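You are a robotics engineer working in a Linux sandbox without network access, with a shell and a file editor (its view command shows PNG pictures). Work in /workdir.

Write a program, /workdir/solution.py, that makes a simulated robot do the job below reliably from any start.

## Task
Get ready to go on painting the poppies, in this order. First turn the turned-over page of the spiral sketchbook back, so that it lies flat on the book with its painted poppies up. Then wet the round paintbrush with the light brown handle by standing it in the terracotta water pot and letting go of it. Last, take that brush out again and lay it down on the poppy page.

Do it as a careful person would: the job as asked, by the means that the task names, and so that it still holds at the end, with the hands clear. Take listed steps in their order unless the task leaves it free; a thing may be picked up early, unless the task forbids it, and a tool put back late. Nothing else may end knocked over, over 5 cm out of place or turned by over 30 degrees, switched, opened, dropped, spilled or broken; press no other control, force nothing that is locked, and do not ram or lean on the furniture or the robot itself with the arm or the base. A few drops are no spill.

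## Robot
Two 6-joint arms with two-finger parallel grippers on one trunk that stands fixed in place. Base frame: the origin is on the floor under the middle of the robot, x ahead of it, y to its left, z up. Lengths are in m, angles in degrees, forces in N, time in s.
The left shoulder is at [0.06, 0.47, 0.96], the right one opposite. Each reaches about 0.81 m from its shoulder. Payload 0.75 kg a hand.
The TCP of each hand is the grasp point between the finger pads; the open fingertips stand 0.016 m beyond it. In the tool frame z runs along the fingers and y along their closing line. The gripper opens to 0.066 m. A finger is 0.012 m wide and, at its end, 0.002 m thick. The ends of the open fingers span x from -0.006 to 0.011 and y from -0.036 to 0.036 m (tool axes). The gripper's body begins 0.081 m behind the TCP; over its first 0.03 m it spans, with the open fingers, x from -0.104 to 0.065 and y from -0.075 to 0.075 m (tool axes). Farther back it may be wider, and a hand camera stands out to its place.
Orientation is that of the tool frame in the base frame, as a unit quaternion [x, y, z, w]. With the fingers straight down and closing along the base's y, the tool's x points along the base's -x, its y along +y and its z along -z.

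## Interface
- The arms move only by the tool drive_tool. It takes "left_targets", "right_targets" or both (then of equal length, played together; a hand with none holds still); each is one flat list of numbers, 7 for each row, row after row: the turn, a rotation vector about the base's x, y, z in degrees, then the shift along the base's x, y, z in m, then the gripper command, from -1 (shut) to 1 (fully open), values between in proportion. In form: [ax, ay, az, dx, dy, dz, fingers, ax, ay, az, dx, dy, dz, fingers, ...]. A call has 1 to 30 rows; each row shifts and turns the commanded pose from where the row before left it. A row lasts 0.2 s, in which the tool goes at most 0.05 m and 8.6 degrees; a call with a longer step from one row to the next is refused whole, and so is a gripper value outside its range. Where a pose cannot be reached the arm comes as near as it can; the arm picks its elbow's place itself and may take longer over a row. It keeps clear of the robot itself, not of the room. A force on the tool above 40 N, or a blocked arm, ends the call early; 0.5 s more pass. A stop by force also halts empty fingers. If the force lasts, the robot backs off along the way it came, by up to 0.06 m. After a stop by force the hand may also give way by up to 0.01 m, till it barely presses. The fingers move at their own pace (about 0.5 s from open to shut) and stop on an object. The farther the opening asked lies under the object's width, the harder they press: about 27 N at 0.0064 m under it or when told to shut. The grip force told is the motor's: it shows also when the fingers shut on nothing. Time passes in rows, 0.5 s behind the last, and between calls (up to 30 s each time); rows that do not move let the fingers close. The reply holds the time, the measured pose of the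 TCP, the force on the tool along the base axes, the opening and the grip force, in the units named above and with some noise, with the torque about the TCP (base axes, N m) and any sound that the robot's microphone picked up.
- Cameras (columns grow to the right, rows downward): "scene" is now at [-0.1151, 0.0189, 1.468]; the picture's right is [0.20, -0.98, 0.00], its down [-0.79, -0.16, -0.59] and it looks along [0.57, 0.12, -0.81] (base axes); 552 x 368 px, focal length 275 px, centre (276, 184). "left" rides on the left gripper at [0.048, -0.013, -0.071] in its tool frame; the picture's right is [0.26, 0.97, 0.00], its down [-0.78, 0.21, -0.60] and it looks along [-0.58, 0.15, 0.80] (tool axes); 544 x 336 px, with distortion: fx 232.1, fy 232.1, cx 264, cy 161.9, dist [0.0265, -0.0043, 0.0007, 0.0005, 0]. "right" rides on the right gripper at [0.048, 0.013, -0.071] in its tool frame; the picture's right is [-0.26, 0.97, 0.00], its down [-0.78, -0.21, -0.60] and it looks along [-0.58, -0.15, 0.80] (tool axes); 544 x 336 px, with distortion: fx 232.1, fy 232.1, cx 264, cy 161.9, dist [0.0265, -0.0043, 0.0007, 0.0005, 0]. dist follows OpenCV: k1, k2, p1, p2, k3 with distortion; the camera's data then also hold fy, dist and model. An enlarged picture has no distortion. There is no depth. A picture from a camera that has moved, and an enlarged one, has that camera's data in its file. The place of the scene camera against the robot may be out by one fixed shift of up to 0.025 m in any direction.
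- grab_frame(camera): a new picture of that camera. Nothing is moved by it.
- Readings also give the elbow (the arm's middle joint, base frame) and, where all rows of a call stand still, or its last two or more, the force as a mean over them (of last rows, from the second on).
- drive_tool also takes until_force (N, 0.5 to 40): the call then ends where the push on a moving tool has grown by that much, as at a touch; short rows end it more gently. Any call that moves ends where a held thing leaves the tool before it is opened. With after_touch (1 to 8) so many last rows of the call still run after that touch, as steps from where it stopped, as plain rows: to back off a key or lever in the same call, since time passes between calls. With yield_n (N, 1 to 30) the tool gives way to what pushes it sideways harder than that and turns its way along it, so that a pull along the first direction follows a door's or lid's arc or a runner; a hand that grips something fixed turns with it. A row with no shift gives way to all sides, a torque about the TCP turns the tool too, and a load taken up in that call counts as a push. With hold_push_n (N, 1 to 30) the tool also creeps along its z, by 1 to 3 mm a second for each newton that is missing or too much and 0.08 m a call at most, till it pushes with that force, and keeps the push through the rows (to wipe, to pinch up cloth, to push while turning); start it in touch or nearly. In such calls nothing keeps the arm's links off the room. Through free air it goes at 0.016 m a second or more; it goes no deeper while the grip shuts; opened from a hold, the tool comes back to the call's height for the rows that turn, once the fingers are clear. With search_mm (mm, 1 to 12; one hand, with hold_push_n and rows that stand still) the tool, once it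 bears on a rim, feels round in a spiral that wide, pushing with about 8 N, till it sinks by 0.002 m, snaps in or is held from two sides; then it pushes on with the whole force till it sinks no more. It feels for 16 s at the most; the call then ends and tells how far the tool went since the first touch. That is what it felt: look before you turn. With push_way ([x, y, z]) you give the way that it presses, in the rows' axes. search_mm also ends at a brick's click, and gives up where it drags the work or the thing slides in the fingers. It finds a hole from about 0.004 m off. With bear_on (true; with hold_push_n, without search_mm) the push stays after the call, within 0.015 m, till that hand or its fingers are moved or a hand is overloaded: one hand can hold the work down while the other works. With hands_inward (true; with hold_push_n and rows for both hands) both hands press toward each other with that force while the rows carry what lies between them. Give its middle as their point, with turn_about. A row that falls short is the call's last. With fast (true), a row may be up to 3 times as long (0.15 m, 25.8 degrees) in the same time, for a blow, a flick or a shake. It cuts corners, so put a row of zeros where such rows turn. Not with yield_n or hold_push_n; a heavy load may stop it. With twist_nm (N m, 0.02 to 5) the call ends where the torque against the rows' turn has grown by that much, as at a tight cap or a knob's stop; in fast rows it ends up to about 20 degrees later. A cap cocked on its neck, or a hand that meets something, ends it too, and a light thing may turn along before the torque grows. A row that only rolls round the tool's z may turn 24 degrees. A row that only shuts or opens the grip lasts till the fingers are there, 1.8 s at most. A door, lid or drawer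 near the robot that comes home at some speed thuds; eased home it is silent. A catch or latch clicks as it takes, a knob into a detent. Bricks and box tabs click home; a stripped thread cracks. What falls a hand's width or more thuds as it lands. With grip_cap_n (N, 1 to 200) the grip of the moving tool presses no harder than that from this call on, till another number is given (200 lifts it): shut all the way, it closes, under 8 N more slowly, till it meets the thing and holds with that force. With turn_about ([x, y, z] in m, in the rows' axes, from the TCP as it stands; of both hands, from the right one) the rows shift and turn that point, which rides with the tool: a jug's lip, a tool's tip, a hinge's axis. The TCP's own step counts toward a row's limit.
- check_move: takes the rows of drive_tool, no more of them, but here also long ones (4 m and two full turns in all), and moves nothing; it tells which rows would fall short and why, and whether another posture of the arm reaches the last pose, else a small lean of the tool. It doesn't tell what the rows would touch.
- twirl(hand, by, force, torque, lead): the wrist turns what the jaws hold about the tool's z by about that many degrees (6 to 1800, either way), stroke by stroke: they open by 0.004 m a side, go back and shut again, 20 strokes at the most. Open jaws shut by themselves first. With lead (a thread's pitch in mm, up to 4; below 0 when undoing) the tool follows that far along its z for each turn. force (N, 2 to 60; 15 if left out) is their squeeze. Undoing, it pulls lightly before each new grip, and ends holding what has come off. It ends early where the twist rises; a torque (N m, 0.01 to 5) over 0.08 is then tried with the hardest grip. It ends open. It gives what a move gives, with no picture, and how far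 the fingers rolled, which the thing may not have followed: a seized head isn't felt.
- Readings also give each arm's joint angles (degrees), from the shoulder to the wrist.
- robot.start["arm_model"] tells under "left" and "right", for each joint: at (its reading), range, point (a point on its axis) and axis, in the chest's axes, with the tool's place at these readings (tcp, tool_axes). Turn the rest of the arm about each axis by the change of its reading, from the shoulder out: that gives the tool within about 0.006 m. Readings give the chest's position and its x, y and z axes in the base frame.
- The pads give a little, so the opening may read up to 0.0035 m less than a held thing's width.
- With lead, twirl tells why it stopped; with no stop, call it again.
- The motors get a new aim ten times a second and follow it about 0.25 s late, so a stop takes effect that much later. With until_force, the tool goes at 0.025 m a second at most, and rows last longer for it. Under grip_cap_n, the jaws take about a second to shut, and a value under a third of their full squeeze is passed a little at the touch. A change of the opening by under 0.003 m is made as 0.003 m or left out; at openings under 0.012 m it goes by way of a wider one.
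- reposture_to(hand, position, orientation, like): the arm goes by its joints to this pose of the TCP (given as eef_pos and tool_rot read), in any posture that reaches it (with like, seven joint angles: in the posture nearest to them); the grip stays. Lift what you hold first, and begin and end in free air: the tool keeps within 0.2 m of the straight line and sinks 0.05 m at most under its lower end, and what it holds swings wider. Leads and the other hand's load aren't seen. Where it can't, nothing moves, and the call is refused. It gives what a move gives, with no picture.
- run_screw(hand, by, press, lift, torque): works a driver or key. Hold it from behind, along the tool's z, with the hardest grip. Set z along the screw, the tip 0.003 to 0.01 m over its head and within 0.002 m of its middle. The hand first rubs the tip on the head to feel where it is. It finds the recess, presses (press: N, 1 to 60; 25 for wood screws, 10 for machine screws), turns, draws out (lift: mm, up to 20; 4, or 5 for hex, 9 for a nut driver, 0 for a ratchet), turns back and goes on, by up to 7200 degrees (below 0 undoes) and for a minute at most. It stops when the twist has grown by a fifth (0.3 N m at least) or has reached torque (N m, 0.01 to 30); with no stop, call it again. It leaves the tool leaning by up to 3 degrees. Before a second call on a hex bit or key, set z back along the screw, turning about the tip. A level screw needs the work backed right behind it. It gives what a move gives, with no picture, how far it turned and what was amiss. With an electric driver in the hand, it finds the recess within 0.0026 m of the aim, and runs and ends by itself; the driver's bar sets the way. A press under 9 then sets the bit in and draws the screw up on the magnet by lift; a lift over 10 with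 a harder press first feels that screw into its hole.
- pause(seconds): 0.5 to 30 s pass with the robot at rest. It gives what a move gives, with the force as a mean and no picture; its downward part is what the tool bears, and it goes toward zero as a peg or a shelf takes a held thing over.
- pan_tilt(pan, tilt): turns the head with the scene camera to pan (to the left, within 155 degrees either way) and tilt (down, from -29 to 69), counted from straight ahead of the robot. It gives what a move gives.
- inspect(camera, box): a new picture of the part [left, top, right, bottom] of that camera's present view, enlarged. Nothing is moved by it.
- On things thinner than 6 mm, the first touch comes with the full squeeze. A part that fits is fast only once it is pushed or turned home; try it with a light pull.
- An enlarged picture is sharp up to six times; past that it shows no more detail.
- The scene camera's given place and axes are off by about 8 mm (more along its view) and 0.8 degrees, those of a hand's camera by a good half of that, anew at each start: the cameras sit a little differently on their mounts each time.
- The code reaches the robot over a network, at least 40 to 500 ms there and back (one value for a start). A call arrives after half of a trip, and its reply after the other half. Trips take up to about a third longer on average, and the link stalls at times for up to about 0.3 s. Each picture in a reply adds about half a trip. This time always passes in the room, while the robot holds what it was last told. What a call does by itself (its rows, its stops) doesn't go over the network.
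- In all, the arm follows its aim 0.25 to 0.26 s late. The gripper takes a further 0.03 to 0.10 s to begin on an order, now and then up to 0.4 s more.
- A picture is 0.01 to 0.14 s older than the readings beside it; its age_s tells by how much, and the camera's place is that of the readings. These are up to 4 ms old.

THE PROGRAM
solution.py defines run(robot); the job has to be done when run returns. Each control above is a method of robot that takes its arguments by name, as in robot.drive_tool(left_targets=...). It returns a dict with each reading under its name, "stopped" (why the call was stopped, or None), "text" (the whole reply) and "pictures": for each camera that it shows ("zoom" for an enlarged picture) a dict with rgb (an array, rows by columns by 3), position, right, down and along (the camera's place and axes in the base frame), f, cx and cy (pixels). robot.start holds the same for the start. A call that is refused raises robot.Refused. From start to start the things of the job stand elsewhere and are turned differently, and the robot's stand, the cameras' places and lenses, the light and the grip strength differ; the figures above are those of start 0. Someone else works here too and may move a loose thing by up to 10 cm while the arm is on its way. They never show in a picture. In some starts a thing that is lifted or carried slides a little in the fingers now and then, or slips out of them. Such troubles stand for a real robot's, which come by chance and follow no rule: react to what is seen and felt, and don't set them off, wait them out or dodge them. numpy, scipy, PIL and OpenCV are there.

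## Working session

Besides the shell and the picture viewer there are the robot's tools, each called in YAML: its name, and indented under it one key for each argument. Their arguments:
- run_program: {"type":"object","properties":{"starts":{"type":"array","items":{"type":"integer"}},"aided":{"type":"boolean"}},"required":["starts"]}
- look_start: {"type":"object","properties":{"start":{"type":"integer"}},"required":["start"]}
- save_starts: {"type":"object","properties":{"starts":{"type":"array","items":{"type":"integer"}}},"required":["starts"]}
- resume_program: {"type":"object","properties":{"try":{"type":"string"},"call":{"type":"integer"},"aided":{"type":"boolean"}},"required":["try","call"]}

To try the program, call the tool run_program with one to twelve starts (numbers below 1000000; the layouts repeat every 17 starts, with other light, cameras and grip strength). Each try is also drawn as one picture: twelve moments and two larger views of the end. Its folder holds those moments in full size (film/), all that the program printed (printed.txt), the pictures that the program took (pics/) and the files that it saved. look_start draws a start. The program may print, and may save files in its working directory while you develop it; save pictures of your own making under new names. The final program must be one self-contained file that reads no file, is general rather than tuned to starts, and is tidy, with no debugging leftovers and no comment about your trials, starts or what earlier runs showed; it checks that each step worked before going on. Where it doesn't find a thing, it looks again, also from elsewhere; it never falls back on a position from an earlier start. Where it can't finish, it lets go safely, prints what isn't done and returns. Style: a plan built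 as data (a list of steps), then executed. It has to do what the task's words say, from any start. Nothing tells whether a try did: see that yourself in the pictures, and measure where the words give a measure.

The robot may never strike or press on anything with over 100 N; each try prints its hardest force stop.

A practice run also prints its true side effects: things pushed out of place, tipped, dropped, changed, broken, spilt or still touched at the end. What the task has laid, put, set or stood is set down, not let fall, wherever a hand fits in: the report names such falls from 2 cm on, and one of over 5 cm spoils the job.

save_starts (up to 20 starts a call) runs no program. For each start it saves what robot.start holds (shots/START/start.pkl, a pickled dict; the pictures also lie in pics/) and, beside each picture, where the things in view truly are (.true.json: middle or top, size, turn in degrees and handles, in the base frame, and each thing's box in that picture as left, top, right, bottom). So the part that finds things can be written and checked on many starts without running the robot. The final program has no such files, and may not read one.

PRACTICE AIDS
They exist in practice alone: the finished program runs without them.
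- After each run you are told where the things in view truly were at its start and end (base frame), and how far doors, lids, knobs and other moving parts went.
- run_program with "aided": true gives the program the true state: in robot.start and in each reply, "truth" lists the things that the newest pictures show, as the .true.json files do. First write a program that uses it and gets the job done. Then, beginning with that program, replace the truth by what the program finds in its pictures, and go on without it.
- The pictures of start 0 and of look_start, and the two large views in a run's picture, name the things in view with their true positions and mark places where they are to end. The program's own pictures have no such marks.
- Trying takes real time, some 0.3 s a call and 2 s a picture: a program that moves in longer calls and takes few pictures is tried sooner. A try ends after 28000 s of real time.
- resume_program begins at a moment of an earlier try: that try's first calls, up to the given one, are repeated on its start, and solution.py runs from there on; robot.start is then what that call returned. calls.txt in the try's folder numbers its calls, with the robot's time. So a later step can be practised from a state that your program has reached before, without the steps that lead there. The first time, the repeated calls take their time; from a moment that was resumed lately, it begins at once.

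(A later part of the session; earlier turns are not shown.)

```bash
cd /workdir; wc -l src/*; head -50 runs/007_start1/log.txt | cut -c1-220; ls runs/007_start1/pics | sed -n 15,24p
```

```text
  262 src/a_base.py
  292 src/b_cam.py
  324 src/c_find.py
  229 src/d_plan.py
  331 src/e_job.py
 1438 total
   0.0 #0   == move the hands out of the view
   3.8 #1       TRUTH poppy page [0.437, 0.155, 0.811] None None 152.0
   3.8 #1       TRUTH round paintbrush [0.602, -0.24, 0.753] -90.0 90 
   3.8 #1       TRUTH terracotta water pot [0.463, -0.344, 0.795] 72.0 0 
   3.8 #1       TRUTH sketchbook [0.534, -0.022, 0.761] -61.0 0 
   7.0 #2   == bring the cameras into line with the arm
   9.9 #11  find_book [0] hinge [490.   66.1 761. ] yaw -62.1 ang 146.6 [0.26, 0.79, 0.29, 0.41, 1.41] 
  15.4 #14  marks 110
  19.9 #17  marks 102
  25.7 #20  marks 102
  33.2 #23  marks 33
  46.1 #27  marks 29
  51.5 #30  marks 150
  51.5 #30  table 0.7475 misfit 0.2837 [-1.  -0.   0.4  0.1  1.3 -0.7]
  54.0 #31    open_to 66 -> 66.0
  58.0 #38  find_book [1] hinge [487.2  58.6 758.5] yaw -62.1 ang 151.1 [0.25, 0.82, 0.34, 0.47, 1.6] 
  58.0 #38  find_pot [2] foot [ 457.6 -350.9  747.5] [0.96, 0.18, 0.13] 
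  58.0 #38  find_lying [3] mid [ 599.8 -249.4  751. ] az -1.1 el 0.0 score 0.134 rivals [0.076, 0.07] 
  58.0 #38  fit_lying [4] mid [ 600.  -249.4  751. ] az -1.1 el 0.0 score 0.134 
  58.0 #38  == turn the poppy page back
  77.6 #45    settle miss [  0.7   0.4 -29.1] turn 2.6 lead [  0.5   0.5 -26.4] q [  89.   42.   85.  -82.   49. -118.]
  77.6 #46  find_book [5] hinge [487.3  58.6 758.5] yaw -62.3 ang 151.2 [0.24, 0.81, 0.23, 0.4, 1.52] 
  85.2 #52    settle miss [  2.1   0.4 -28.8] turn 1.6 lead [0. 0. 0.] q [  89.   42.   85.  -80.   49. -120.]
  85.2 #53  find_book [6] hinge [487.1  58.7 758.5] yaw -62.1 ang 150.9 [0.24, 0.81, 0.24, 0.39, 1.54] 
  92.7 #59    settle miss [ -0.   -2.5 -28.3] turn 3.0 lead [0. 0. 0.] q [  88.   42.   86.  -83.   47. -117.]
  92.7 #60  find_book [7] hinge [487.2  58.6 758.5] yaw -62.1 ang 150.9 [0.23, 0.81, 0.24, 0.39, 1.51] 
  92.7 #60  PRINT Could not turn the poppy page back: things do not stay where they are
  94.6 #61    open_to 66 -> 65.5
  95.6 #62    open_to 66 -> 65.5
 106.4 #70  find_book [8] hinge [487.1  58.7 758.5] yaw -62.0 ang 151.0 [0.24, 0.82, 0.36, 0.46, 1.61] 
 106.4 #70  find_pot [9] foot [ 457.5 -350.9  747.5] [0.96, 0.17, 0.13] 
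 106.4 #70  find_lying [10] mid [ 599.8 -249.4  751. ] az -1.1 el 0.0 score 0.133 rivals [0.076, 0.069] 
 106.4 #70  fit_lying [11] mid [ 599.8 -249.4  751. ] az -1.1 el 0.0 score 0.133 
 106.4 #70  == turn the poppy page back
 126.0 #77    settle miss [ -1.2  -1.2 -28.8] turn 2.9 lead [0. 0. 0.] q [  88.   42.   86.  -83.   48. -117.]
 126.0 #78  find_book [12] hinge [487.2  58.6 758.5] yaw -62.1 ang 151.0 [0.23, 0.81, 0.25, 0.39, 1.5] 
 133.4 #84    settle miss [ -0.4  -1.4 -28.2] turn 2.5 lead [0. 0. 0.] q [  88.   41.   86.  -82.   47. -118.]
 133.4 #85  find_book [13] hinge [487.3  58.6 758.5] yaw -62.1 ang 151.1 [0.23, 0.81, 0.23, 0.39, 1.5] 
 140.8 #91    settle miss [ -0.3  -4.4 -28.9] turn 3.0 lead [0. 0. 0.] q [  88.   42.   85.  -83.   47. -118.]
 140.8 #92  find_book [14] hinge [487.5  58.5 758.5] yaw -62.3 ang 151.3 [0.24, 0.81, 0.25, 0.4, 1.51] 
 140.8 #92  PRINT Could not turn the poppy page back: things do not stay where they are
 142.8 #93    open_to 66 -> 65.3
 143.7 #94    open_to 66 -> 65.3
 154.6 #102 find_book [15] hinge [487.   58.6 758.5] yaw -62.1 ang 151.0 [0.24, 0.82, 0.33, 0.47, 1.61] 
 154.6 #102 find_pot [16] foot [ 457.6 -351.1  747.5] [0.96, 0.18, 0.13] 
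 154.6 #102 find_lying [17] mid [ 600.  -249.3  751. ] az -1.1 el 0.0 score 0.135 rivals [0.077, 0.071] 
 154.6 #102 fit_lying [18] mid [ 600.  -249.3  751. ] az -1.1 el 0.0 score 0.135 
 154.6 #102 == turn the poppy page back
 173.6 #109   settle miss [ -0.5  -2.  -28.6] turn 2.6 lead [0. 0. 0.] q [  88.   42.   86.  -83.   48. -118.]
 173.6 #110 find_book [19] hinge [487.2  58.6 758.5] yaw -62.2 ang 151.1 [0.22, 0.81, 0.24, 0.4, 1.5] 
010_zoom.json
010_zoom.png
011_zoom.json
011_zoom.png
012_zoom.json
012_zoom.png
016_right.json
016_right.png
019_right.json
019_right.png
```

```bash
cd /workdir; ls; ls runs; wc -l src/*; cat runs/007_start1/calls.txt | tail -40; tail -30 runs/007_start1/log.txt
```

```text
b_cam_old.py
build.py
cal.pkl
collect_tail.py
dev.py
dev_tail.py
kin.py
lib0.py
mont.py
pics
reg0.pkl
reg12.pkl
reg2.pkl
reg7.pkl
rooms.pkl
runs
shots
solution.py
src
start0
t1.py
t10.py
t11.py
t2.py
t3.py
t4.py
t5.py
t6.py
t7.py
t8.py
t9.py
view
vis.py
002_start0
003_start0
004_start0
004_start12
004_start2
004_start7
005_start0
006_start0
006_start1
006_start10
006_start12
006_start13
006_start16
006_start3
006_start4
006_start5
006_start6
006_start7
006_start9
007_start1
  262 src/a_base.py
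  292 src/b_cam.py
  324 src/c_find.py
  229 src/d_plan.py
  331 src/e_job.py
 1438 total
118 184.4 s drive_tool
119 185.2 s drive_tool
120 186.0 s drive_tool
121 186.8 s drive_tool
122 187.6 s drive_tool
123 188.4 s drive_tool
124 188.5 s inspect
125 190.3 s drive_tool
126 191.3 s drive_tool
127 198.0 s drive_tool
128 202.2 s drive_tool
129 202.3 s inspect
130 202.4 s inspect
131 202.5 s inspect
132 202.7 s inspect
133 202.8 s inspect
134 202.9 s inspect
135 213.0 s drive_tool
136 217.2 s drive_tool
137 218.0 s drive_tool
138 218.8 s drive_tool
139 219.6 s drive_tool
140 220.3 s drive_tool
141 221.1 s drive_tool
142 221.2 s inspect
143 224.6 s drive_tool
144 225.3 s drive_tool
145 226.1 s drive_tool
146 226.9 s drive_tool
147 227.7 s drive_tool
148 228.5 s drive_tool
149 228.6 s inspect
150 231.9 s drive_tool
151 232.7 s drive_tool
152 233.5 s drive_tool
153 234.3 s drive_tool
154 235.1 s drive_tool
155 235.9 s drive_tool
156 236.0 s inspect
157 237.8 s drive_tool
 142.8 #93    open_to 66 -> 65.3
 143.7 #94    open_to 66 -> 65.3
 154.6 #102 find_book [15] hinge [487.   58.6 758.5] yaw -62.1 ang 151.0 [0.24, 0.82, 0.33, 0.47, 1.61] 
 154.6 #102 find_pot [16] foot [ 457.6 -351.1  747.5] [0.96, 0.18, 0.13] 
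 154.6 #102 find_lying [17] mid [ 600.  -249.3  751. ] az -1.1 el 0.0 score 0.135 rivals [0.077, 0.071] 
 154.6 #102 fit_lying [18] mid [ 600.  -249.3  751. ] az -1.1 el 0.0 score 0.135 
 154.6 #102 == turn the poppy page back
 173.6 #109   settle miss [ -0.5  -2.  -28.6] turn 2.6 lead [0. 0. 0.] q [  88.   42.   86.  -83.   48. -118.]
 173.6 #110 find_book [19] hinge [487.2  58.6 758.5] yaw -62.2 ang 151.1 [0.22, 0.81, 0.24, 0.4, 1.5] 
 180.9 #116   settle miss [  0.6  -2.  -29.2] turn 2.9 lead [0. 0. 0.] q [  88.   42.   86.  -83.   48. -118.]
 180.9 #117 find_book [20] hinge [487.   58.6 758.5] yaw -62.1 ang 150.9 [0.25, 0.81, 0.24, 0.39, 1.51] 
 188.4 #123   settle miss [  0.6  -3.6 -28.7] turn 3.0 lead [0. 0. 0.] q [  88.   42.   85.  -83.   48. -117.]
 188.4 #124 find_book [21] hinge [487.2  58.8 758.5] yaw -62.2 ang 151.1 [0.24, 0.81, 0.24, 0.4, 1.51] 
 188.4 #124 PRINT Could not turn the poppy page back: things do not stay where they are
 190.3 #125   open_to 66 -> 65.5
 191.3 #126   open_to 66 -> 65.5
 202.2 #134 find_book [22] hinge [487.   58.7 758.5] yaw -62.1 ang 150.9 [0.25, 0.82, 0.33, 0.46, 1.61] 
 202.2 #134 find_pot [23] foot [ 457.5 -351.   747.5] [0.96, 0.17, 0.13] 
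 202.2 #134 find_lying [24] mid [ 599.8 -249.4  751. ] az -1.1 el 0.0 score 0.133 rivals [0.076, 0.069] 
 202.2 #134 fit_lying [25] mid [ 599.8 -249.4  751. ] az -1.1 el 0.0 score 0.133 
 202.2 #134 == turn the poppy page back
 221.1 #141   settle miss [ -1.4  -2.  -28.2] turn 2.3 lead [0. 0. 0.] q [  88.   42.   86.  -83.   47. -118.]
 221.1 #142 find_book [26] hinge [487.5  58.5 758.5] yaw -62.1 ang 151.0 [0.24, 0.81, 0.26, 0.4, 1.5] 
 228.5 #148   settle miss [  0.3  -1.3 -28.3] turn 2.5 lead [0. 0. 0.] q [  88.   41.   86.  -82.   47. -118.]
 228.5 #149 find_book [27] hinge [487.2  58.7 758.5] yaw -62.2 ang 151.0 [0.25, 0.81, 0.26, 0.39, 1.5] 
 235.9 #155   settle miss [  0.1  -3.7 -28.9] turn 3.0 lead [0. 0. 0.] q [  88.   42.   85.  -84.   47. -117.]
 235.9 #156 find_book [28] hinge [487.2  58.7 758.5] yaw -62.3 ang 151.1 [0.25, 0.81, 0.24, 0.4, 1.51] 
 235.9 #156 PRINT Could not turn the poppy page back: things do not stay where they are
 237.8 #157   open_to 66 -> 65.5
 237.8 #157 PRINT Not done: turn the poppy page back; lay the brush ready to be taken by its handle; take the brush by its handle; stand the brush in the pot and let go of it; take the brush out again; lay the brush on the poppy page
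```

```bash
cd /workdir; cat src/a_base.py
```

```text
"""Turn the poppy page back, wet the round brush in the pot, and lay it on the page.

The right arm does the work; the left one stays out of the way.  Lengths are in m and
angles in degrees.  A pose is a pair (position, rotation matrix) in the base frame.
"""
from collections import namedtuple
from functools import cache, cached_property
from itertools import product

import cv2
import numpy as np
from scipy.optimize import least_squares
from scipy.spatial.transform import Rotation

UP = np.array([0.0, 0.0, 1.0])


class Trouble(Exception):
    """A step did not go as it should."""


# ---------------------------------------------------------------- geometry

def norm(v):
    return float(np.sqrt(np.dot(v, v)))


def unit(v):
    return np.asarray(v, float) / norm(v)


def cross(a, b):
    return np.array([a[1] * b[2] - a[2] * b[1], a[2] * b[0] - a[0] * b[2], a[0] * b[1] - a[1] * b[0]])


def sin(angle):
    return np.sin(np.radians(angle))


def cos(angle):
    return np.cos(np.radians(angle))


def heading(angle):
    """The level unit vector (or vectors) that far to the left of straight ahead."""
    return np.stack([cos(angle), sin(angle), np.zeros(np.shape(angle))], -1)


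def bearing(v):
    return np.degrees(np.arctan2(v[1], v[0]))


def wrap(angle):
    return (angle + 180) % 360 - 180


def spin(vector):
    """The rotation matrix of a rotation vector."""
    return cv2.Rodrigues(np.radians(np.asarray(vector, float)))[0]


def spin_between(start, end):
    return Rotation.from_matrix(end @ start.T).as_rotvec(degrees=True)


def angle_about(a, b, axis):
    return np.degrees(np.arctan2(cross(a, b) @ axis, a @ b - (a @ axis) * (b @ axis)))


def tool(yaw=0.0, pitch=0.0, roll=0.0):
    """Fingers down, swung forward by pitch, headed by yaw and rolled about themselves."""
    return spin([0, 0, yaw]) @ spin([0, 180 - pitch, 0]) @ spin([0, 0, roll])


def between(a, b, step, turn):
    """Evenly spaced poses after a, up to b."""
    shift, swing = b[0] - a[0], spin_between(a[1], b[1])
    n = int(max(1, np.ceil(norm(shift) / step), np.ceil(norm(swing) / turn)))
    return [(a[0] + shift * k / n, spin(swing * k / n) @ a[1]) for k in range(1, n + 1)]


def shifted(pose, shift):
    return pose[0] + shift, pose[1]


class Kinematics:
    """One arm's six joints, from the model that the robot gives."""

    JOINTS = [0, 1, 3, 4, 5, 6]

    def __init__(self, start, side):
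        model = start["arm_model"][side]
        chest, origin = np.array(start["chest axes"]).T, np.array(start["chest position"])
        self.zero = np.array(model["at"])[self.JOINTS]
        self.limits = np.array(model["range"])[self.JOINTS]
        self.points = np.array(model["point"])[self.JOINTS] @ chest.T + origin
        self.axes = np.array([unit(chest @ model["axis"][j]) for j in self.JOINTS])
        self.tcp = chest @ model["tcp"] + origin
        self.tool = Rotation.from_matrix(chest @ np.array(model["tool_axes"]).T).as_matrix()
        self.shoulder, elbow, wrist = self.points[[1, 2, 4]]
        self.upper, self.fore = elbow - self.shoulder, wrist - elbow
        self.hand = norm(self.tcp - wrist)
        self.reach = norm(self.upper) + norm(self.fore)

    def forward(self, joints):
        rot, pos = np.eye(3), np.zeros(3)
        for axis, point, angle in zip(self.axes, self.points, joints - self.zero):
            turn = spin(axis * angle)
            pos, rot = pos + rot @ (point - turn @ point), rot @ turn
        return rot @ self.tcp + pos, rot @ self.tool

    def slack(self, pose):
        """How much farther the arm could stretch at this pose."""
        return self.reach - norm(pose[0] - self.hand * pose[1][:, 2] - self.shoulder)

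    def inverse(self, pose):
        """The joints for a pose, elbow up and wrist bent downward; None beyond reach."""
        if self.slack(pose) <= 0:
            return None
        a, b, ax = norm(self.upper), norm(self.fore), self.axes
        wrist, wrist0 = pose[0] - self.hand * pose[1][:, 2] - self.shoulder, self.upper + self.fore
        inner = np.degrees(np.arccos(np.clip(
            (a * a + b * b - np.array([wrist0 @ wrist0, wrist @ wrist])) / (2 * a * b), -1, 1)))
        base = angle_about(wrist0, wrist, ax[0])
        elbow = np.sign(angle_about(self.upper, self.fore, ax[2])) * (inner[0] - inner[1])
        turn1, turn3 = spin(ax[0] * base), spin(ax[2] * elbow)
        lift = angle_about(self.upper + turn3 @ self.fore, turn1.T @ wrist, ax[1])
        rest = (turn1 @ spin(ax[1] * lift) @ turn3).T @ pose[1] @ self.tool.T
        bent = angle_about(ax[3], ax[5], ax[4])
        bend = np.sign(bent) * np.degrees(np.arccos(np.clip(rest @ ax[5] @ ax[3], -1, 1))) - bent
        turn5 = spin(ax[4] * bend)
        twist = angle_about(turn5 @ ax[5], rest @ ax[5], ax[3])
        roll = angle_about(ax[4], (spin(ax[3] * twist) @ turn5).T @ rest @ ax[4], ax[5])
        return wrap(self.zero + [base, lift, elbow, twist, bend, roll])


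# ---------------------------------------------------------------- the arms

FULL_OPENING = 0.066


class Arm:
    """Drives one arm.  Its poses are the true ones: readings corrected by the joints' offsets."""

    def __init__(self, robot, side):
        self.robot, self.side = robot, side
        self.kin = Kinematics(robot.start, side)
        self.offsets = np.zeros(6)
        self.grip = 1.0
        self._read(robot.start)
        self.aim = self.reading

    def _read(self, reply):
        def get(name):
            return np.array(reply[f"{self.side}_{name}"])
        self.reading = get("eef_pos"), Rotation.from_quat(get("tool_rot")).as_matrix()
        self.joints = get("joint angles")[Kinematics.JOINTS]
        self.force, self.width = get("ft_force"), float(get("width"))

    def corrected(self, pose, joints, offsets):
        """Where something on the hand is that is read at pose."""
        read, true = self.kin.forward(joints), self.kin.forward(joints + offsets)
        turn = true[1] @ read[1].T
        return true[0] + turn @ (pose[0] - read[0]), turn @ pose[1]

    @property
    def pose(self):
        return self.corrected(self.reading, self.joints, self.offsets)

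    def ease(self, poses):
        """How well the arm gets through these poses: under 0 not at all, from 1 on easily."""
        worst, last = 1.0, None
        for pose in poses:
            joints = self.kin.inverse(pose)
            if joints is None:
                return -1.0
            joints = joints - self.offsets
            room = np.minimum(joints - self.kin.limits[:, 0], self.kin.limits[:, 1] - joints).min()
            worst = min(worst, (self.kin.slack(pose) - 0.004) / 0.02, (room - 5) / 10, (joints[4] - 13) / 15)
            if worst < 0 or (last is not None and np.abs(joints - last).max() > 120):
                return -1.0
            last = joints
        return worst

    def _aim_for(self, pose):
        joints = self.kin.inverse(pose)
        if joints is None:
            raise Trouble("a pose is out of reach")
        return self.kin.forward(joints - self.offsets)

    def _play(self, aims, still=1, **options):
        rows = []
        for aim in aims:
            for part in between(self.aim, aim, 0.045, 8.0):
                rows.append([*spin_between(self.aim[1], part[1]), *(part[0] - self.aim[0]), self.grip])
                self.aim = part
        rows += [[0.0] * 6 + [self.grip]] * still
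        for first in range(0, len(rows), 30):
            flat = [float(value) for row in rows[first:first + 30] for value in row]
            reply = self.robot.drive_tool(**{f"{self.side}_targets": flat}, **options)
            self._read(reply)
            if reply["stopped"]:
                self.aim = self.reading
                raise Trouble(f"the {self.side} arm was stopped: {reply['stopped']}")
        if norm(self.aim[0] - self.reading[0]) > 0.03 or norm(spin_between(self.aim[1], self.reading[1])) > 6:
            self.aim = self.reading

    def follow(self, poses, step=0.02, turn=5.0):
        """Go through the poses along straight lines."""
        path = [self.pose]
        for pose in poses:
            path += between(path[-1], pose, step, turn)
        self._play([self._aim_for(pose) for pose in path[1:]])

    def travel(self, pose, clear):
        """Swing the joints to a pose, raised at the shoulder until clear approves of the way."""
        start, end = self.joints + self.offsets, self.kin.inverse(pose)
        if end is None:
            raise Trouble("a pose is out of reach")
        count = int(max(2, np.abs(end - start).max() / 6, norm(pose[0] - self.pose[0]) / 0.03))
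        for rise in range(0, 40, 2):
            way = np.linspace(start, end, count + 1) - [0, rise, 0, 0, 0, 0]
            if clear([self.kin.forward(joints) for joints in way]):
                return self._play([self.kin.forward(joints - self.offsets) for joints in [*way, end]])
        raise Trouble("the arm finds no clear way")

    def nudge(self, shift, step=0.01):
        """Shift the aim, so that the arm's lag stays made up for."""
        self._play(between(self.aim, shifted(self.aim, shift), step, 5.0))

    def settle(self, pose, within=0.002):
        """Make up for the soft joints' lag until the hand stands at the pose."""
        goal = self._aim_for(pose)
        for _ in range(5):
            miss, twist = goal[0] - self.reading[0], spin_between(self.reading[1], goal[1])
            if norm(miss) < within and norm(twist) < 1.5:
                return
            lead = self.aim[0] + 0.9 * miss - goal[0]
            lead *= min(1.0, 0.02 / max(norm(lead), 1e-9))
            self._play([(goal[0] + lead, spin(0.6 * twist) @ self.aim[1])])

    def touch_down(self, pose):
        """Sink in ever shorter steps until the hand rests on what it should meet at pose."""
        goal, halts = self._aim_for(pose), 0
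        self.follow([shifted(pose, 0.02 * UP)])
        for _ in range(25):
            miss, twist = goal[0] - self.reading[0], spin_between(self.reading[1], goal[1])
            step, before = max(-0.6 * miss[2], 0.002), self.reading[0][2]
            self._play([(self.aim[0] + [0.6 * miss[0], 0.6 * miss[1], -step], spin(0.4 * twist) @ self.aim[1])], still=0)
            halts = halts + 1 if before - self.reading[0][2] < 0.0005 and miss[2] > -0.005 else 0
            DEV["log"]("  down", (goal[0] - self.reading[0]) * 1000, "lead", (self.aim[0] - self.reading[0]) * 1000, "F", self.force)  # DEV
            if halts == 2 or self.reading[0][2] < goal[0][2] - 0.005:
                return
        raise Trouble("the hand does not get down")

    def open_to(self, width):
        self.grip = 2 * width / FULL_OPENING - 1
        self._play([], still=2)

    def wait(self, seconds):
        self._read(self.robot.pause(seconds=seconds))
```

```bash
cd /workdir; cat src/e_job.py
```

```text
# ---------------------------------------------------------------- the job

AREA = (0.2, 1.15), (-0.75, 0.45)  # the part of the room that is searched
REST = {"left": (np.array([0.28, 0.48, 1.12]), tool()), "right": (np.array([0.24, -0.5, 1.12]), tool())}
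# Poses from which the hand camera sees much of the table; the heights count from the table.
LOOKOUTS = [(np.array(place), tool(*turns)) for place, turns in (
    ([0.42, -0.42, 0.25], (0, 0, 0)), ([0.58, -0.36, 0.21], (-15, 20, 0)), ([0.55, -0.33, 0.2], (0, 15, -60)),
    ([0.62, -0.22, 0.19], (55, 35, -120)), ([0.47, -0.22, 0.19], (0, 5, 80)), ([0.48, -0.15, 0.21], (-20, 25, 0)))]


def above(height):
    """A test of whether the whole hand stays above a height."""
    return lambda poses: carried(poses, np.vstack([PALM, FINGERTIP]))[..., 2].min() > height


class Job:
    """What is known of the room, and the steps of the job with their checks."""

    def __init__(self, robot):
        self.other_arm, self.arm = Arm(robot, "left"), Arm(robot, "right")
        self.eyes = Eyes(robot, self.arm)
        self.table = self.room = None
        self.brush = None  # where it was last seen, while it is not in the hand
        self.hold = None  # the brush in the tool frame, while it is in the hand

    # -- moving

    def go(self, pose):
        points = [PALM, finger_points(FULL_OPENING)] + ([self.hold.points] if self.hold else [])
        tall = self.brush.points if self.standing and not self.hold else np.zeros((1, 3))

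        def clear(poses):
            swept = carried(poses, np.vstack(points))
            return (self.room.gap(swept) > 0.03 and not self.room.hits(swept - 0.015 * UP)
                    and np.linalg.norm(swept[..., None, :] - tall, axis=-1).min() > 0.025)

        self.arm.travel(pose, clear if self.room else above(self.table + 0.15))

    def best(self, options, width, what, **settings):
        usable = self.room.usable(self.arm, options, width, **settings)
        if not usable:
            raise Trouble(f"the arm finds no way to {what}")
        return usable[0].poses

    def approach(self, plan, look):
        """Go to where the planned poses begin, look from there, and plan anew until the plan stays."""
        poses = plan()
        for _ in range(3):
            self.go(poses[0])
            self.arm.settle(poses[0], within=0.004)
            look()
            poses = plan()
            if apart(self.arm.pose, poses[0]) < 0.025:
                return poses
        raise Trouble("things do not stay where they are")

    # -- looking

    @property
    def standing(self):
        return self.brush is not None and self.brush.way[2] > 0.5

    def overhead_of(self, view, centre, radius):
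        return Overhead([view], [(middle - radius, middle + radius) for middle in centre[:2]], self.table)

    def overheads(self):
        """Views of the whole table: the scene camera's, then the hand camera's from here and there."""
        self.go(REST["right"])
        yield Overhead(self.eyes.scene_tiles(AREA, self.table), AREA, self.table)
        for pose in LOOKOUTS:
            self.go(shifted(pose, self.table * UP))
            yield Overhead([self.eyes.hand()], AREA, self.table)

    def look_over_table(self):
        """Find the book, the pot and the brush anew, with the empty hand out of the way."""
        self.arm.open_to(FULL_OPENING)
        whole = book = pot = brush = None
        for overhead in self.overheads():
            whole, book, pot = whole or overhead, book or find_book(overhead), pot or find_pot(overhead)
            if book and pot:
                self.room = Room(whole, book, pot)
                brush = self.find_brush(overhead, overhead is whole)
            if brush:
                self.brush = brush
                return
        raise Trouble(f"the {'brush' if book and pot else 'pot' if book else 'sketchbook'} is not to be seen")

    def find_brush(self, overhead, from_scene):
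        brush, score = find_lying(overhead, self.table + Brush.RADIUS)[0]
        if score > 0.095:
            height = self.room.surface(brush.middle) + Brush.RADIUS
            brush = Brush.lying(overhead.on_plane(overhead.project(brush.middle), height), bearing(brush.way))
            return fit_lying([overhead], brush, 0.002)[0]
        view = self.eyes.scene(self.room.pot.foot + Pot.HEIGHT * UP, 0.1) if from_scene else self.eyes.hand()
        brush, score = fit_standing([view], self.room.pot)
        return brush if score > 0.03 else None

    def look_at_book(self):
        middle = self.room.book.point(0.05 if self.room.book.angle else 0.11, 0)
        book = find_book(self.overhead_of(self.eyes.scene(middle, 0.28), middle, 0.4))
        if book is None:
            raise Trouble("the sketchbook is not where it was")
        self.room.book = book

    def look_at_pot(self):
        middle = self.room.pot.foot + 0.08 * UP
        view = self.eyes.scene(middle, 0.17)
        pot = find_pot(self.overhead_of(view, middle, 0.3))
        if pot is None:
            raise Trouble("the pot is not where it was")
        self.room.pot = pot

    def look_at_brush(self):
        if self.standing:
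            self.look_at_pot()
        views = [self.eyes.hand(), self.eyes.scene(self.brush.at(0.1), 0.1)]
        brush, score = fit_standing(views, self.room.pot) if self.standing else fit_lying(views, self.brush, 0.006)
        if score < (0.04 if self.standing else 0.06):
            raise Trouble("the brush is not where it was")
        self.brush = brush

    def look_at_hold(self):
        views = [self.eyes.hand(), self.eyes.scene(self.hold.in_base(self.arm.pose).middle, 0.11)]
        hold, score = fit_held(views, self.arm.pose, self.hold)
        if score > 0.05:
            self.hold = hold
        self.check_hold()

    # -- handling the brush

    def pinch(self):
        """Shut the fingers on the brush, which brings it into the plane between them."""
        self.arm.open_to(0.0)
        seen = self.brush.in_tool(self.arm.pose)
        self.hold = Brush(seen.tip * [1, 0, 1], unit(seen.way * [1, 0, 1]))
        self.check_hold()

    def pick_up(self, hover, down):
        self.arm.open_to(BRUSH_OPENING)
        self.arm.touch_down(down)
        self.pinch()
        self.arm.follow([hover])

    def let_go(self, width):
        self.brush, self.hold = self.hold.in_base(self.arm.pose), None
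        self.arm.open_to(width)

    def put_down(self, hover, down):
        self.arm.touch_down(down)
        self.check_hold()
        self.let_go(BRUSH_OPENING)
        self.brush = Brush.lying(np.r_[self.brush.middle[:2], self.room.surface(self.brush.middle) + Brush.RADIUS],
                                 bearing(self.brush.way))
        self.arm.follow([hover])

    def take(self, lying_grasps):
        """Take the brush out of the pot or, with one of those grasps, from where it lies."""
        if not self.standing:
            self.arm.open_to(FULL_OPENING)
            return self.pick_up(*self.approach(
                lambda: self.best(lying_grasps(self.brush), BRUSH_OPENING, "take the brush"), self.look_at_brush))
        _, grasp, *out = self.approach(
            lambda: self.best(standing_grasps(self.brush, self.room.pot), POT_OPENING, "take the brush"), self.look_at_brush)
        self.arm.open_to(POT_OPENING)
        self.arm.follow([grasp])
        self.arm.settle(grasp)
        self.pinch()
        self.arm.follow(out)

    # -- the steps

    def make_way(self):
        for arm in (self.other_arm, self.arm):
            arm.travel(REST[arm.side], above(min(arm.pose[0][2], REST[arm.side][0][2]) - 0.05))

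    def survey(self):
        """Measure the table's height and the errors of the arm and the cameras."""
        for pan, tilt, self.table in ((-8, 45, 0.75), (0, 40, 0.8), (-15, 50, 0.7)):
            self.go(REST["right"])
            self.eyes.aim_head(pan, tilt)
            overhead = Overhead(self.eyes.scene_tiles(AREA, self.table), AREA, self.table)
            book = find_book(overhead)
            if book is None:
                continue
            beside = overhead.points - book.hinge
            marks = Marks(overhead, (np.abs(beside @ book.along) < 0.2) & (beside @ heading(book.yaw) < 0.25))
            sightings = []
            for pose in LOOKOUTS:
                self.go(shifted(pose, self.table * UP))
                self.arm.wait(0.5)
                view = self.eyes.hand()
                found = marks.locate(view)
                DEV["log"]("marks", found and len(found[0]))  # DEV
                if found:
                    sightings.append(Sighting(view, self.arm.joints, self.arm.reading, *found))
            if len(sightings) >= 4:
                self.table, misfit = self.eyes.calibrate(sightings, self.table)
                DEV["log"]("table", self.table, "misfit", misfit, self.arm.offsets)  # DEV
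                if misfit < 1.0:
                    return
        raise Trouble("the cameras do not agree on the table")

    def turn_page(self):
        if self.room.book.angle == 0:
            return
        _, astride, *sweep, away = self.approach(
            lambda: self.best(page_sweeps(self.room.book), FULL_OPENING, "turn the page", caution=0), self.look_at_book)
        self.arm.follow([astride])
        self.arm.follow(sweep[:-2], step=0.015)
        self.arm.follow([shifted(sweep[-1], 0.01 * UP)], step=0.01)
        self.arm.settle(sweep[-1])
        self.arm.nudge(away[0] - sweep[-1][0], step=0.004)
        self.room.book = self.room.book._replace(angle=0.0)
        self.arm.nudge(0.05 * UP - 0.02 * self.room.book.along, step=0.02)

    def check_page(self):
        self.look_over_table()
        if self.room.book.angle != 0:
            raise Trouble("the poppies do not show on the book")

    def ready_brush(self):
        """Lay the brush down so that its handle can be taken, unless it lies so already."""
        def plan():
            option = restings(self.arm, self.room, self.brush)
            if option is None:
                raise Trouble("the arm finds no way to lay the brush ready")
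            return option.poses

        if self.standing or self.room.usable(self.arm, handle_grasps(self.brush), BRUSH_OPENING):
            return
        poses = self.approach(plan, self.look_at_brush)
        self.pick_up(*poses[:2])
        self.go(poses[2])
        self.put_down(*poses[2:])

    def take_for_pot(self):
        self.take(handle_grasps)

    def check_hold(self):
        if not 0.0008 < self.arm.width < 0.012:
            self.hold = None
            raise Trouble("the brush is not in the hand")

    def stand_brush(self):
        def look():
            self.look_at_hold()
            self.look_at_pot()

        over, inside, leaning = self.approach(
            lambda: self.best(dips(self.room.pot, self.hold, self.eyes.wide.pos), POT_OPENING, "put the brush in the pot"), look)
        self.arm.follow([over, shifted(inside, 0.012 * UP), shifted(leaning, 0.008 * UP)], step=0.015)
        self.arm.settle(leaning)
        self.check_hold()
        self.let_go(POT_OPENING)
        self.arm.follow([shifted(leaning, -0.05 * leaning[1][:, 2])])
        self.arm.open_to(FULL_OPENING)
        self.arm.wait(2.0)

    def take_for_page(self):
        self.take(lying_grasps)

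    def lay_brush(self):
        def look():
            self.look_at_hold()
            self.look_at_book()

        self.put_down(*self.approach(
            lambda: self.best(layings(self.hold, page_spots(self.room.book)), BRUSH_OPENING, "lay the brush down"), look))

    def check_laid(self):
        self.check_page()
        if self.standing or not self.room.book.covers(self.brush.points, -0.005).all():
            raise Trouble("the brush does not lie on the page")

    # -- after trouble

    def free_hand(self):
        """Back off upward and, if the brush is in the hand, lay it on the bare table."""
        if not self.room:
            return
        if not self.hold or self.arm.width < 0.0008:
            self.hold = None
            self.arm.open_to(max(self.arm.width, BRUSH_OPENING))
            return
        self.arm.nudge(0.1 * UP, step=0.02)
        spots = sorted(free_spots(self.room, self.arm.pose[0]), key=lambda entry: -entry[0])[:400]
        hover, down = self.best(layings(self.hold, spots), BRUSH_OPENING, "lay the brush down")
        self.go(hover)
        self.put_down(hover, down)


# What is done, the check that it worked, and how many steps to go back if it did not.
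Step = namedtuple("Step", "name act check back", defaults=(None, 0))

PLAN = [
    Step("move the hands out of the view", Job.make_way),
    Step("bring the cameras into line with the arm", Job.survey, Job.look_over_table),
    Step("turn the poppy page back", Job.turn_page, Job.check_page),
    Step("lay the brush ready to be taken by its handle", Job.ready_brush),
    Step("take the brush by its handle", Job.take_for_pot, Job.check_hold, back=1),
    Step("stand the brush in the pot and let go of it", Job.stand_brush, Job.look_at_brush, back=2),
    Step("take the brush out again", Job.take_for_page, Job.check_hold),
    Step("lay the brush on the poppy page", Job.lay_brush, Job.check_laid, back=1),
]
MOST_TROUBLES = 3


def run(robot):
    job, at, troubles = Job(robot), 0, 0
    while at < len(PLAN):
        step = PLAN[at]
        try:
            DEV["log"]("==", step.name)  # DEV
            step.act(job)
            if step.check:
                step.check(job)
            at += 1
        except (Trouble, robot.Refused) as trouble:
            print(f"Could not {step.name}: {trouble}")
            at, troubles = at - step.back, troubles + 1
            job.free_hand()
            if troubles > MOST_TROUBLES:
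                print("Not done: " + "; ".join(step.name for step in PLAN[at:]))
                return
            if job.room:
                job.look_over_table()
    print("Done: the page is turned back, and the wetted brush lies on it.")


DEV = {"log": lambda *a: None}  # DEV
```

```bash
cd /workdir; cat src/d_plan.py
```

```text
# ---------------------------------------------------------------- choosing poses

FINGERTIP = np.array([0.0045, 0.0, 0.016])  # the middle between the fingers' ends, in the tool frame
BRUSH_OPENING, POT_OPENING = 0.022, 0.03
HANDLE = 0.135  # from the brush's tip to where it is held for the pot


def box_points(xs, ys, zs, step=0.02):
    return list(product(*(np.linspace(low, high, 1 + int(np.ceil((high - low) / step))) for low, high in (xs, ys, zs))))


# The hand behind its fingers, in the tool frame: rail, camera, motor, camera bracket, wrist.
PALM = np.array(box_points((-0.02, 0.02), (-0.077, 0.077), (-0.095, -0.069))
                + box_points((0.04, 0.065), (0.0, 0.026), (-0.09, -0.067))
                + box_points((-0.04, 0.03), (-0.027, 0.027), (-0.14, -0.095), 0.03)
                + box_points((-0.113, -0.06), (-0.023, 0.023), (-0.13, -0.085), 0.027)
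                + box_points((-0.035, 0.035), (-0.035, 0.035), (-0.22, -0.16), 0.035))


@cache
def finger_points(width):
    """The corners of the tapering fingers' cross-sections, in the tool frame."""
    return np.array([[x, side * (width / 2 + y), FINGERTIP[2] - back]
                     for back in np.arange(0, 0.062, 0.01) for side in (-1, 1)
                     for x in (-0.001 - 0.43 * back, 0.01 + 0.34 * back) for y in (0, 0.002 + 0.43 * back)])


def carried(poses, points):
    """Points of the tool frame in the base frame, for each of the poses."""
    return np.array([pos for pos, _ in poses])[:, None] + points @ np.array([rot.T for _, rot in poses])


def apart(a, b):
    """How far two poses are from each other, a turn counted by what it does 0.1 m from the TCP."""
    return norm(a[0] - b[0]) + 0.07 * np.linalg.norm(a[1] - b[1])


def lowest(pose, points):
    return pose[0][2] + (points @ pose[1][2]).min()


def pose_with(point, place, rot):
    """The pose of that orientation that brings a point of the tool frame to a place."""
    return place - rot @ point, rot


def axes_from(z, y):
    """The axes with that z, and a y as near to the given one as it can be."""
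    y = unit(y - (y @ z) * z)
    return np.column_stack([cross(y, z), y, z])


def holding(hold, brush, swing):
    """The pose that has the held brush in that place, the hand swung round it from above by swing."""
    rot = spin(brush.way * swing) @ axes_from(brush.way, -UP) @ axes_from(hold.way, UP).T
    return pose_with(hold.tip, brush.tip, rot)


def hold_at(distance, tilt, side, depth):
    """A brush between the fingers, that far from their ends, as seen from the tool frame.

    It is held at a distance from its tip, with the fingers tilted toward the bristles, and
    those on the camera's side (1) or the other (-1).
    """
    way = -np.array([side * cos(tilt), 0, sin(tilt)])
    return Brush(FINGERTIP - depth * UP - distance * way, way)


Option = namedtuple("Option", "merit poses")


class Room:
    """The table with the book and the pot on it, and the other things as far as they show."""

    def __init__(self, overhead, book, pot):
        self.overhead, self.table, self.book, self.pot = overhead, overhead.height, book, pot
        others = (overhead.things & ~book.covers(overhead.points, 0.015)).astype(np.uint8)
        outline, ways = pot_outline(overhead, pot.foot)
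        cv2.fillConvexPoly(others, overhead.project(pot.foot + outline + 0.012 * ways).astype(np.int32), 0)
        self.others = cv2.dilate(others, disk(0.003)).astype(np.float32)

    def surface(self, point):
        return self.table + (Book.TOP if self.book.covers(point) else 0.0)

    def gap(self, points):
        return min(points[..., 2].min() - self.table, self.pot.distance(points).min(), self.book.distance(points).min())

    def hidden(self, points):
        """The share of the points that the scene camera cannot see against the bare table."""
        return lookup(self.overhead.things.astype(np.float32), self.overhead.project(points)).mean()

    def hits(self, points):
        """How many points may be inside other things: all the way down from them hides the table."""
        points = points[points[..., 2] < self.table + 0.18]
        if not len(points):
            return 0
        plumb = points - np.multiply.outer([0, 1 / 3, 2 / 3, 1], (points[:, 2:] - self.table) * UP)
        return int((lookup(self.others, self.overhead.project(plumb)).min(0) > 0.5).sum())

    def usable(self, arm, options, width, caution=0.6):
        """The options that the arm can carry out without touching the pot or the book, the best first.

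        Other things in the way count against an option, and starting where the arm is counts for it.
        """
        rated, here = [], arm.pose
        for merit, poses in options:
            ease = arm.ease(poses)
            if ease < 0:
                continue
            palm, fingers = carried(poses, PALM), carried(poses, finger_points(width))
            gap = min(self.gap(palm), self.pot.distance(fingers).min())
            if gap < 0.004 or (self.book.covers(fingers, 0.002) & (fingers[..., 2] < self.table + Book.TOP / 2)).any():
                continue
            merit += ease + 2 * min(gap / 0.018, 1) + 3 * max(1 - apart(here, poses[0]) / 0.05, 0)
            rated.append(Option(merit - caution * np.sqrt(self.hits(np.concatenate([palm, fingers], 1))), poses))
        return sorted(rated, key=lambda option: -option.merit)


def page_sweeps(book):
    """Ways to take the page's near edge between the open fingers and bring it down to the book."""
    fingers = finger_points(FULL_OPENING)
    for side, slew, tilt, reach in product((-1, 1), (-35, -25, -15, -5, 10), (30, 38), (0.14, 0.12, 0.1)):
        poses = []
        for share in np.linspace(0, 1, 17):
            angle = book.angle * (1 - share)
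            way = cos(tilt) * heading(bearing(book.along) + slew * share) - sin(tilt) * UP
            rot = axes_from(way, side * book.outward(angle + 20 * share + 90))
            overlap = 0.019 + FULL_OPENING / 2 * abs(rot[:, 1] @ book.along)
            place = book.point(0.17 + (reach - 0.17) * share, overlap - Book.LENGTH / 2, angle + 2 * (1 - share))
            pose = pose_with(FINGERTIP, place, rot)
            poses.append(shifted(pose, max(book.point(0, 0)[2] + 0.007 - lowest(pose, fingers), 0) * UP))
        merit = 20 * reach - abs(slew + 12) / 25 - (tilt - 30) / 10
        yield Option(merit, [shifted(poses[0], -0.075 * book.along), *poses, shifted(poses[-1], -0.035 * book.along)])


def from_above(pose, surface):
    """A pose over the place, and the pose in which the fingertips meet the surface there."""
    down = shifted(pose, (surface - lowest(pose, finger_points(0.012))) * UP)
    return [shifted(down, 0.06 * UP), down]


def lying_grasps(brush):
    """Any way to take a lying brush; upright and near its middle is best."""
    for distance, tilt, swing, side in product(np.arange(0.03, 0.15, 0.022), range(-45, 46, 9),
                                               (0, -6, 6, -12, 12), (1, -1)):
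        merit = -abs(tilt) / 45 - (swing / 10) ** 2 - 8 * abs(distance - 0.075)
        pose = holding(hold_at(distance, tilt, side, 0.005), brush, swing)
        yield Option(merit, from_above(pose, brush.tip[2] - Brush.RADIUS))


def handle_grasps(brush, tilts=(20, 14, 26), swings=(0, -5, 5)):
    """The ways to take a lying brush that let it be stood in the pot."""
    for tilt, swing in product(tilts, swings):
        pose = holding(hold_at(HANDLE, tilt, 1, 0.005), brush, swing)
        yield Option(-abs(tilt - 20) / 20 - (swing / 7) ** 2, from_above(pose, brush.tip[2] - Brush.RADIUS))


def free_spots(room, around):
    """Brushes that would lie on the bare table with room around them; near a place and in view is best."""
    for dx, dy in product(np.arange(-0.3, 0.11, 0.025), np.arange(-0.25, 0.16, 0.025)):
        middle = np.array([around[0] + dx, around[1] + dy, room.table + Brush.RADIUS])
        for angle in range(0, 360, 15):
            spot = Brush.lying(middle, angle)
            zone = spot.at(np.linspace(-0.015, Brush.LENGTH + 0.015, 12))[:, None] + np.outer(
                [-0.025, 0, 0.025], heading(angle + 90))
            if room.pot.distance(zone).min() > 0.005 and not room.book.covers(zone, 0.005).any() and not room.hits(zone):
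                yield -3 * norm(middle - around) - 2 * room.hidden(spot.points), spot


def restings(arm, room, brush):
    """Ways to take the brush and lay it down again where its handle can be taken well."""
    grasps = room.usable(arm, lying_grasps(brush), BRUSH_OPENING)[:60]
    spots = [(merit + option.merit, spot) for merit, spot in free_spots(room, brush.middle)
             for option in room.usable(arm, handle_grasps(spot, (20,), (0,)), BRUSH_OPENING)]
    best = None
    for merit, spot in sorted(spots, key=lambda entry: -entry[0])[:150]:
        turn = spin(UP * (bearing(spot.way) - bearing(brush.way)))
        for grasp in grasps:
            if best and merit + grasp.merit + 3 <= best.merit:
                break
            poses = [(spot.tip + turn @ (pos - brush.tip), turn @ rot) for pos, rot in grasp.poses]
            for option in room.usable(arm, [Option(merit + grasp.merit, poses)], BRUSH_OPENING):
                if not best or option.merit > best.merit:
                    best = Option(option.merit, grasp.poses + poses)
    return best


def dips(pot, hold, eye):
    """Ways to bring the held brush down into the pot and to lean it against the rim."""
    off_centre, above_floor, off_rim = 0.015, 0.005, 0.006
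    depth = Pot.HEIGHT - Pot.FLOOR - above_floor
    lean = np.degrees(np.arctan2(off_centre + Pot.MOUTH - off_rim, depth))
    for angle, swing in product(range(0, 360, 15), (0, -20, 20, -40, 40)):
        tip = pot.foot + (Pot.FLOOR + above_floor) * UP - off_centre * heading(angle)
        low = [holding(hold, Brush(tip, sin(tilt) * heading(angle) + cos(tilt) * UP), swing) for tilt in (12, lean)]
        merit = abs(sin(angle - bearing(pot.foot - eye))) - abs(swing) / 40
        yield Option(merit, [shifted(low[0], (depth + 0.03) * low[0][1] @ hold.way), *low])


def standing_grasps(brush, pot):
    """Ways to take the brush that leans in the pot, stand it more upright and draw it out."""
    for distance, tilt, swing, side in product((HANDLE, HANDLE + 0.01), (20, 10, 30, 0, -15),
                                               range(-90, 91, 15), (1, -1)):
        hold = hold_at(distance, tilt, side, 0.0075)
        pose = holding(hold, brush, swing)
        upright = sin(15) * heading(bearing(brush.way)) + cos(15) * UP
        raised = holding(hold, Brush(brush.tip + 0.004 * UP, upright), swing)
        inward = (pot.foot - brush.tip) * [1, 1, 0]
        merit = -abs(tilt - 20) / 20 - abs(swing) / 45 - 40 * (distance - HANDLE) - 0.5 * (side < 0)
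        yield Option(merit, [shifted(pose, -0.05 * pose[1][:, 2]), pose, raised,
                             shifted(raised, inward + (Pot.HEIGHT + 0.015) * UP)])


def page_spots(book):
    """Brushes that would lie well within the page; the farther from its edges the better."""
    for out, along, angle in product((0.11, 0.13), (0, -0.025, -0.05), range(0, 360, 15)):
        spot = Brush.lying(book.point(out, along) + Brush.RADIUS * UP, angle)
        merit = sum(book.covers(spot.points, -margin).all() for margin in (0.035, 0.045, 0.055, 0.065)) / 2
        if book.covers(spot.points, -0.025).all():
            yield merit, spot


def layings(hold, spots):
    """Ways to lay the held brush down in one of the spots, as low as the fingers allow."""
    for (merit, spot), swing in product(spots, (0, -10, 10, -20, 20)):
        pose = holding(hold, spot, swing)
        rise = max(spot.tip[2] - Brush.RADIUS - lowest(pose, finger_points(0.012)), 0)
        yield Option(merit - abs(swing) / 20, [shifted(pose, (rise + 0.05) * UP), shifted(pose, rise * UP)])
```

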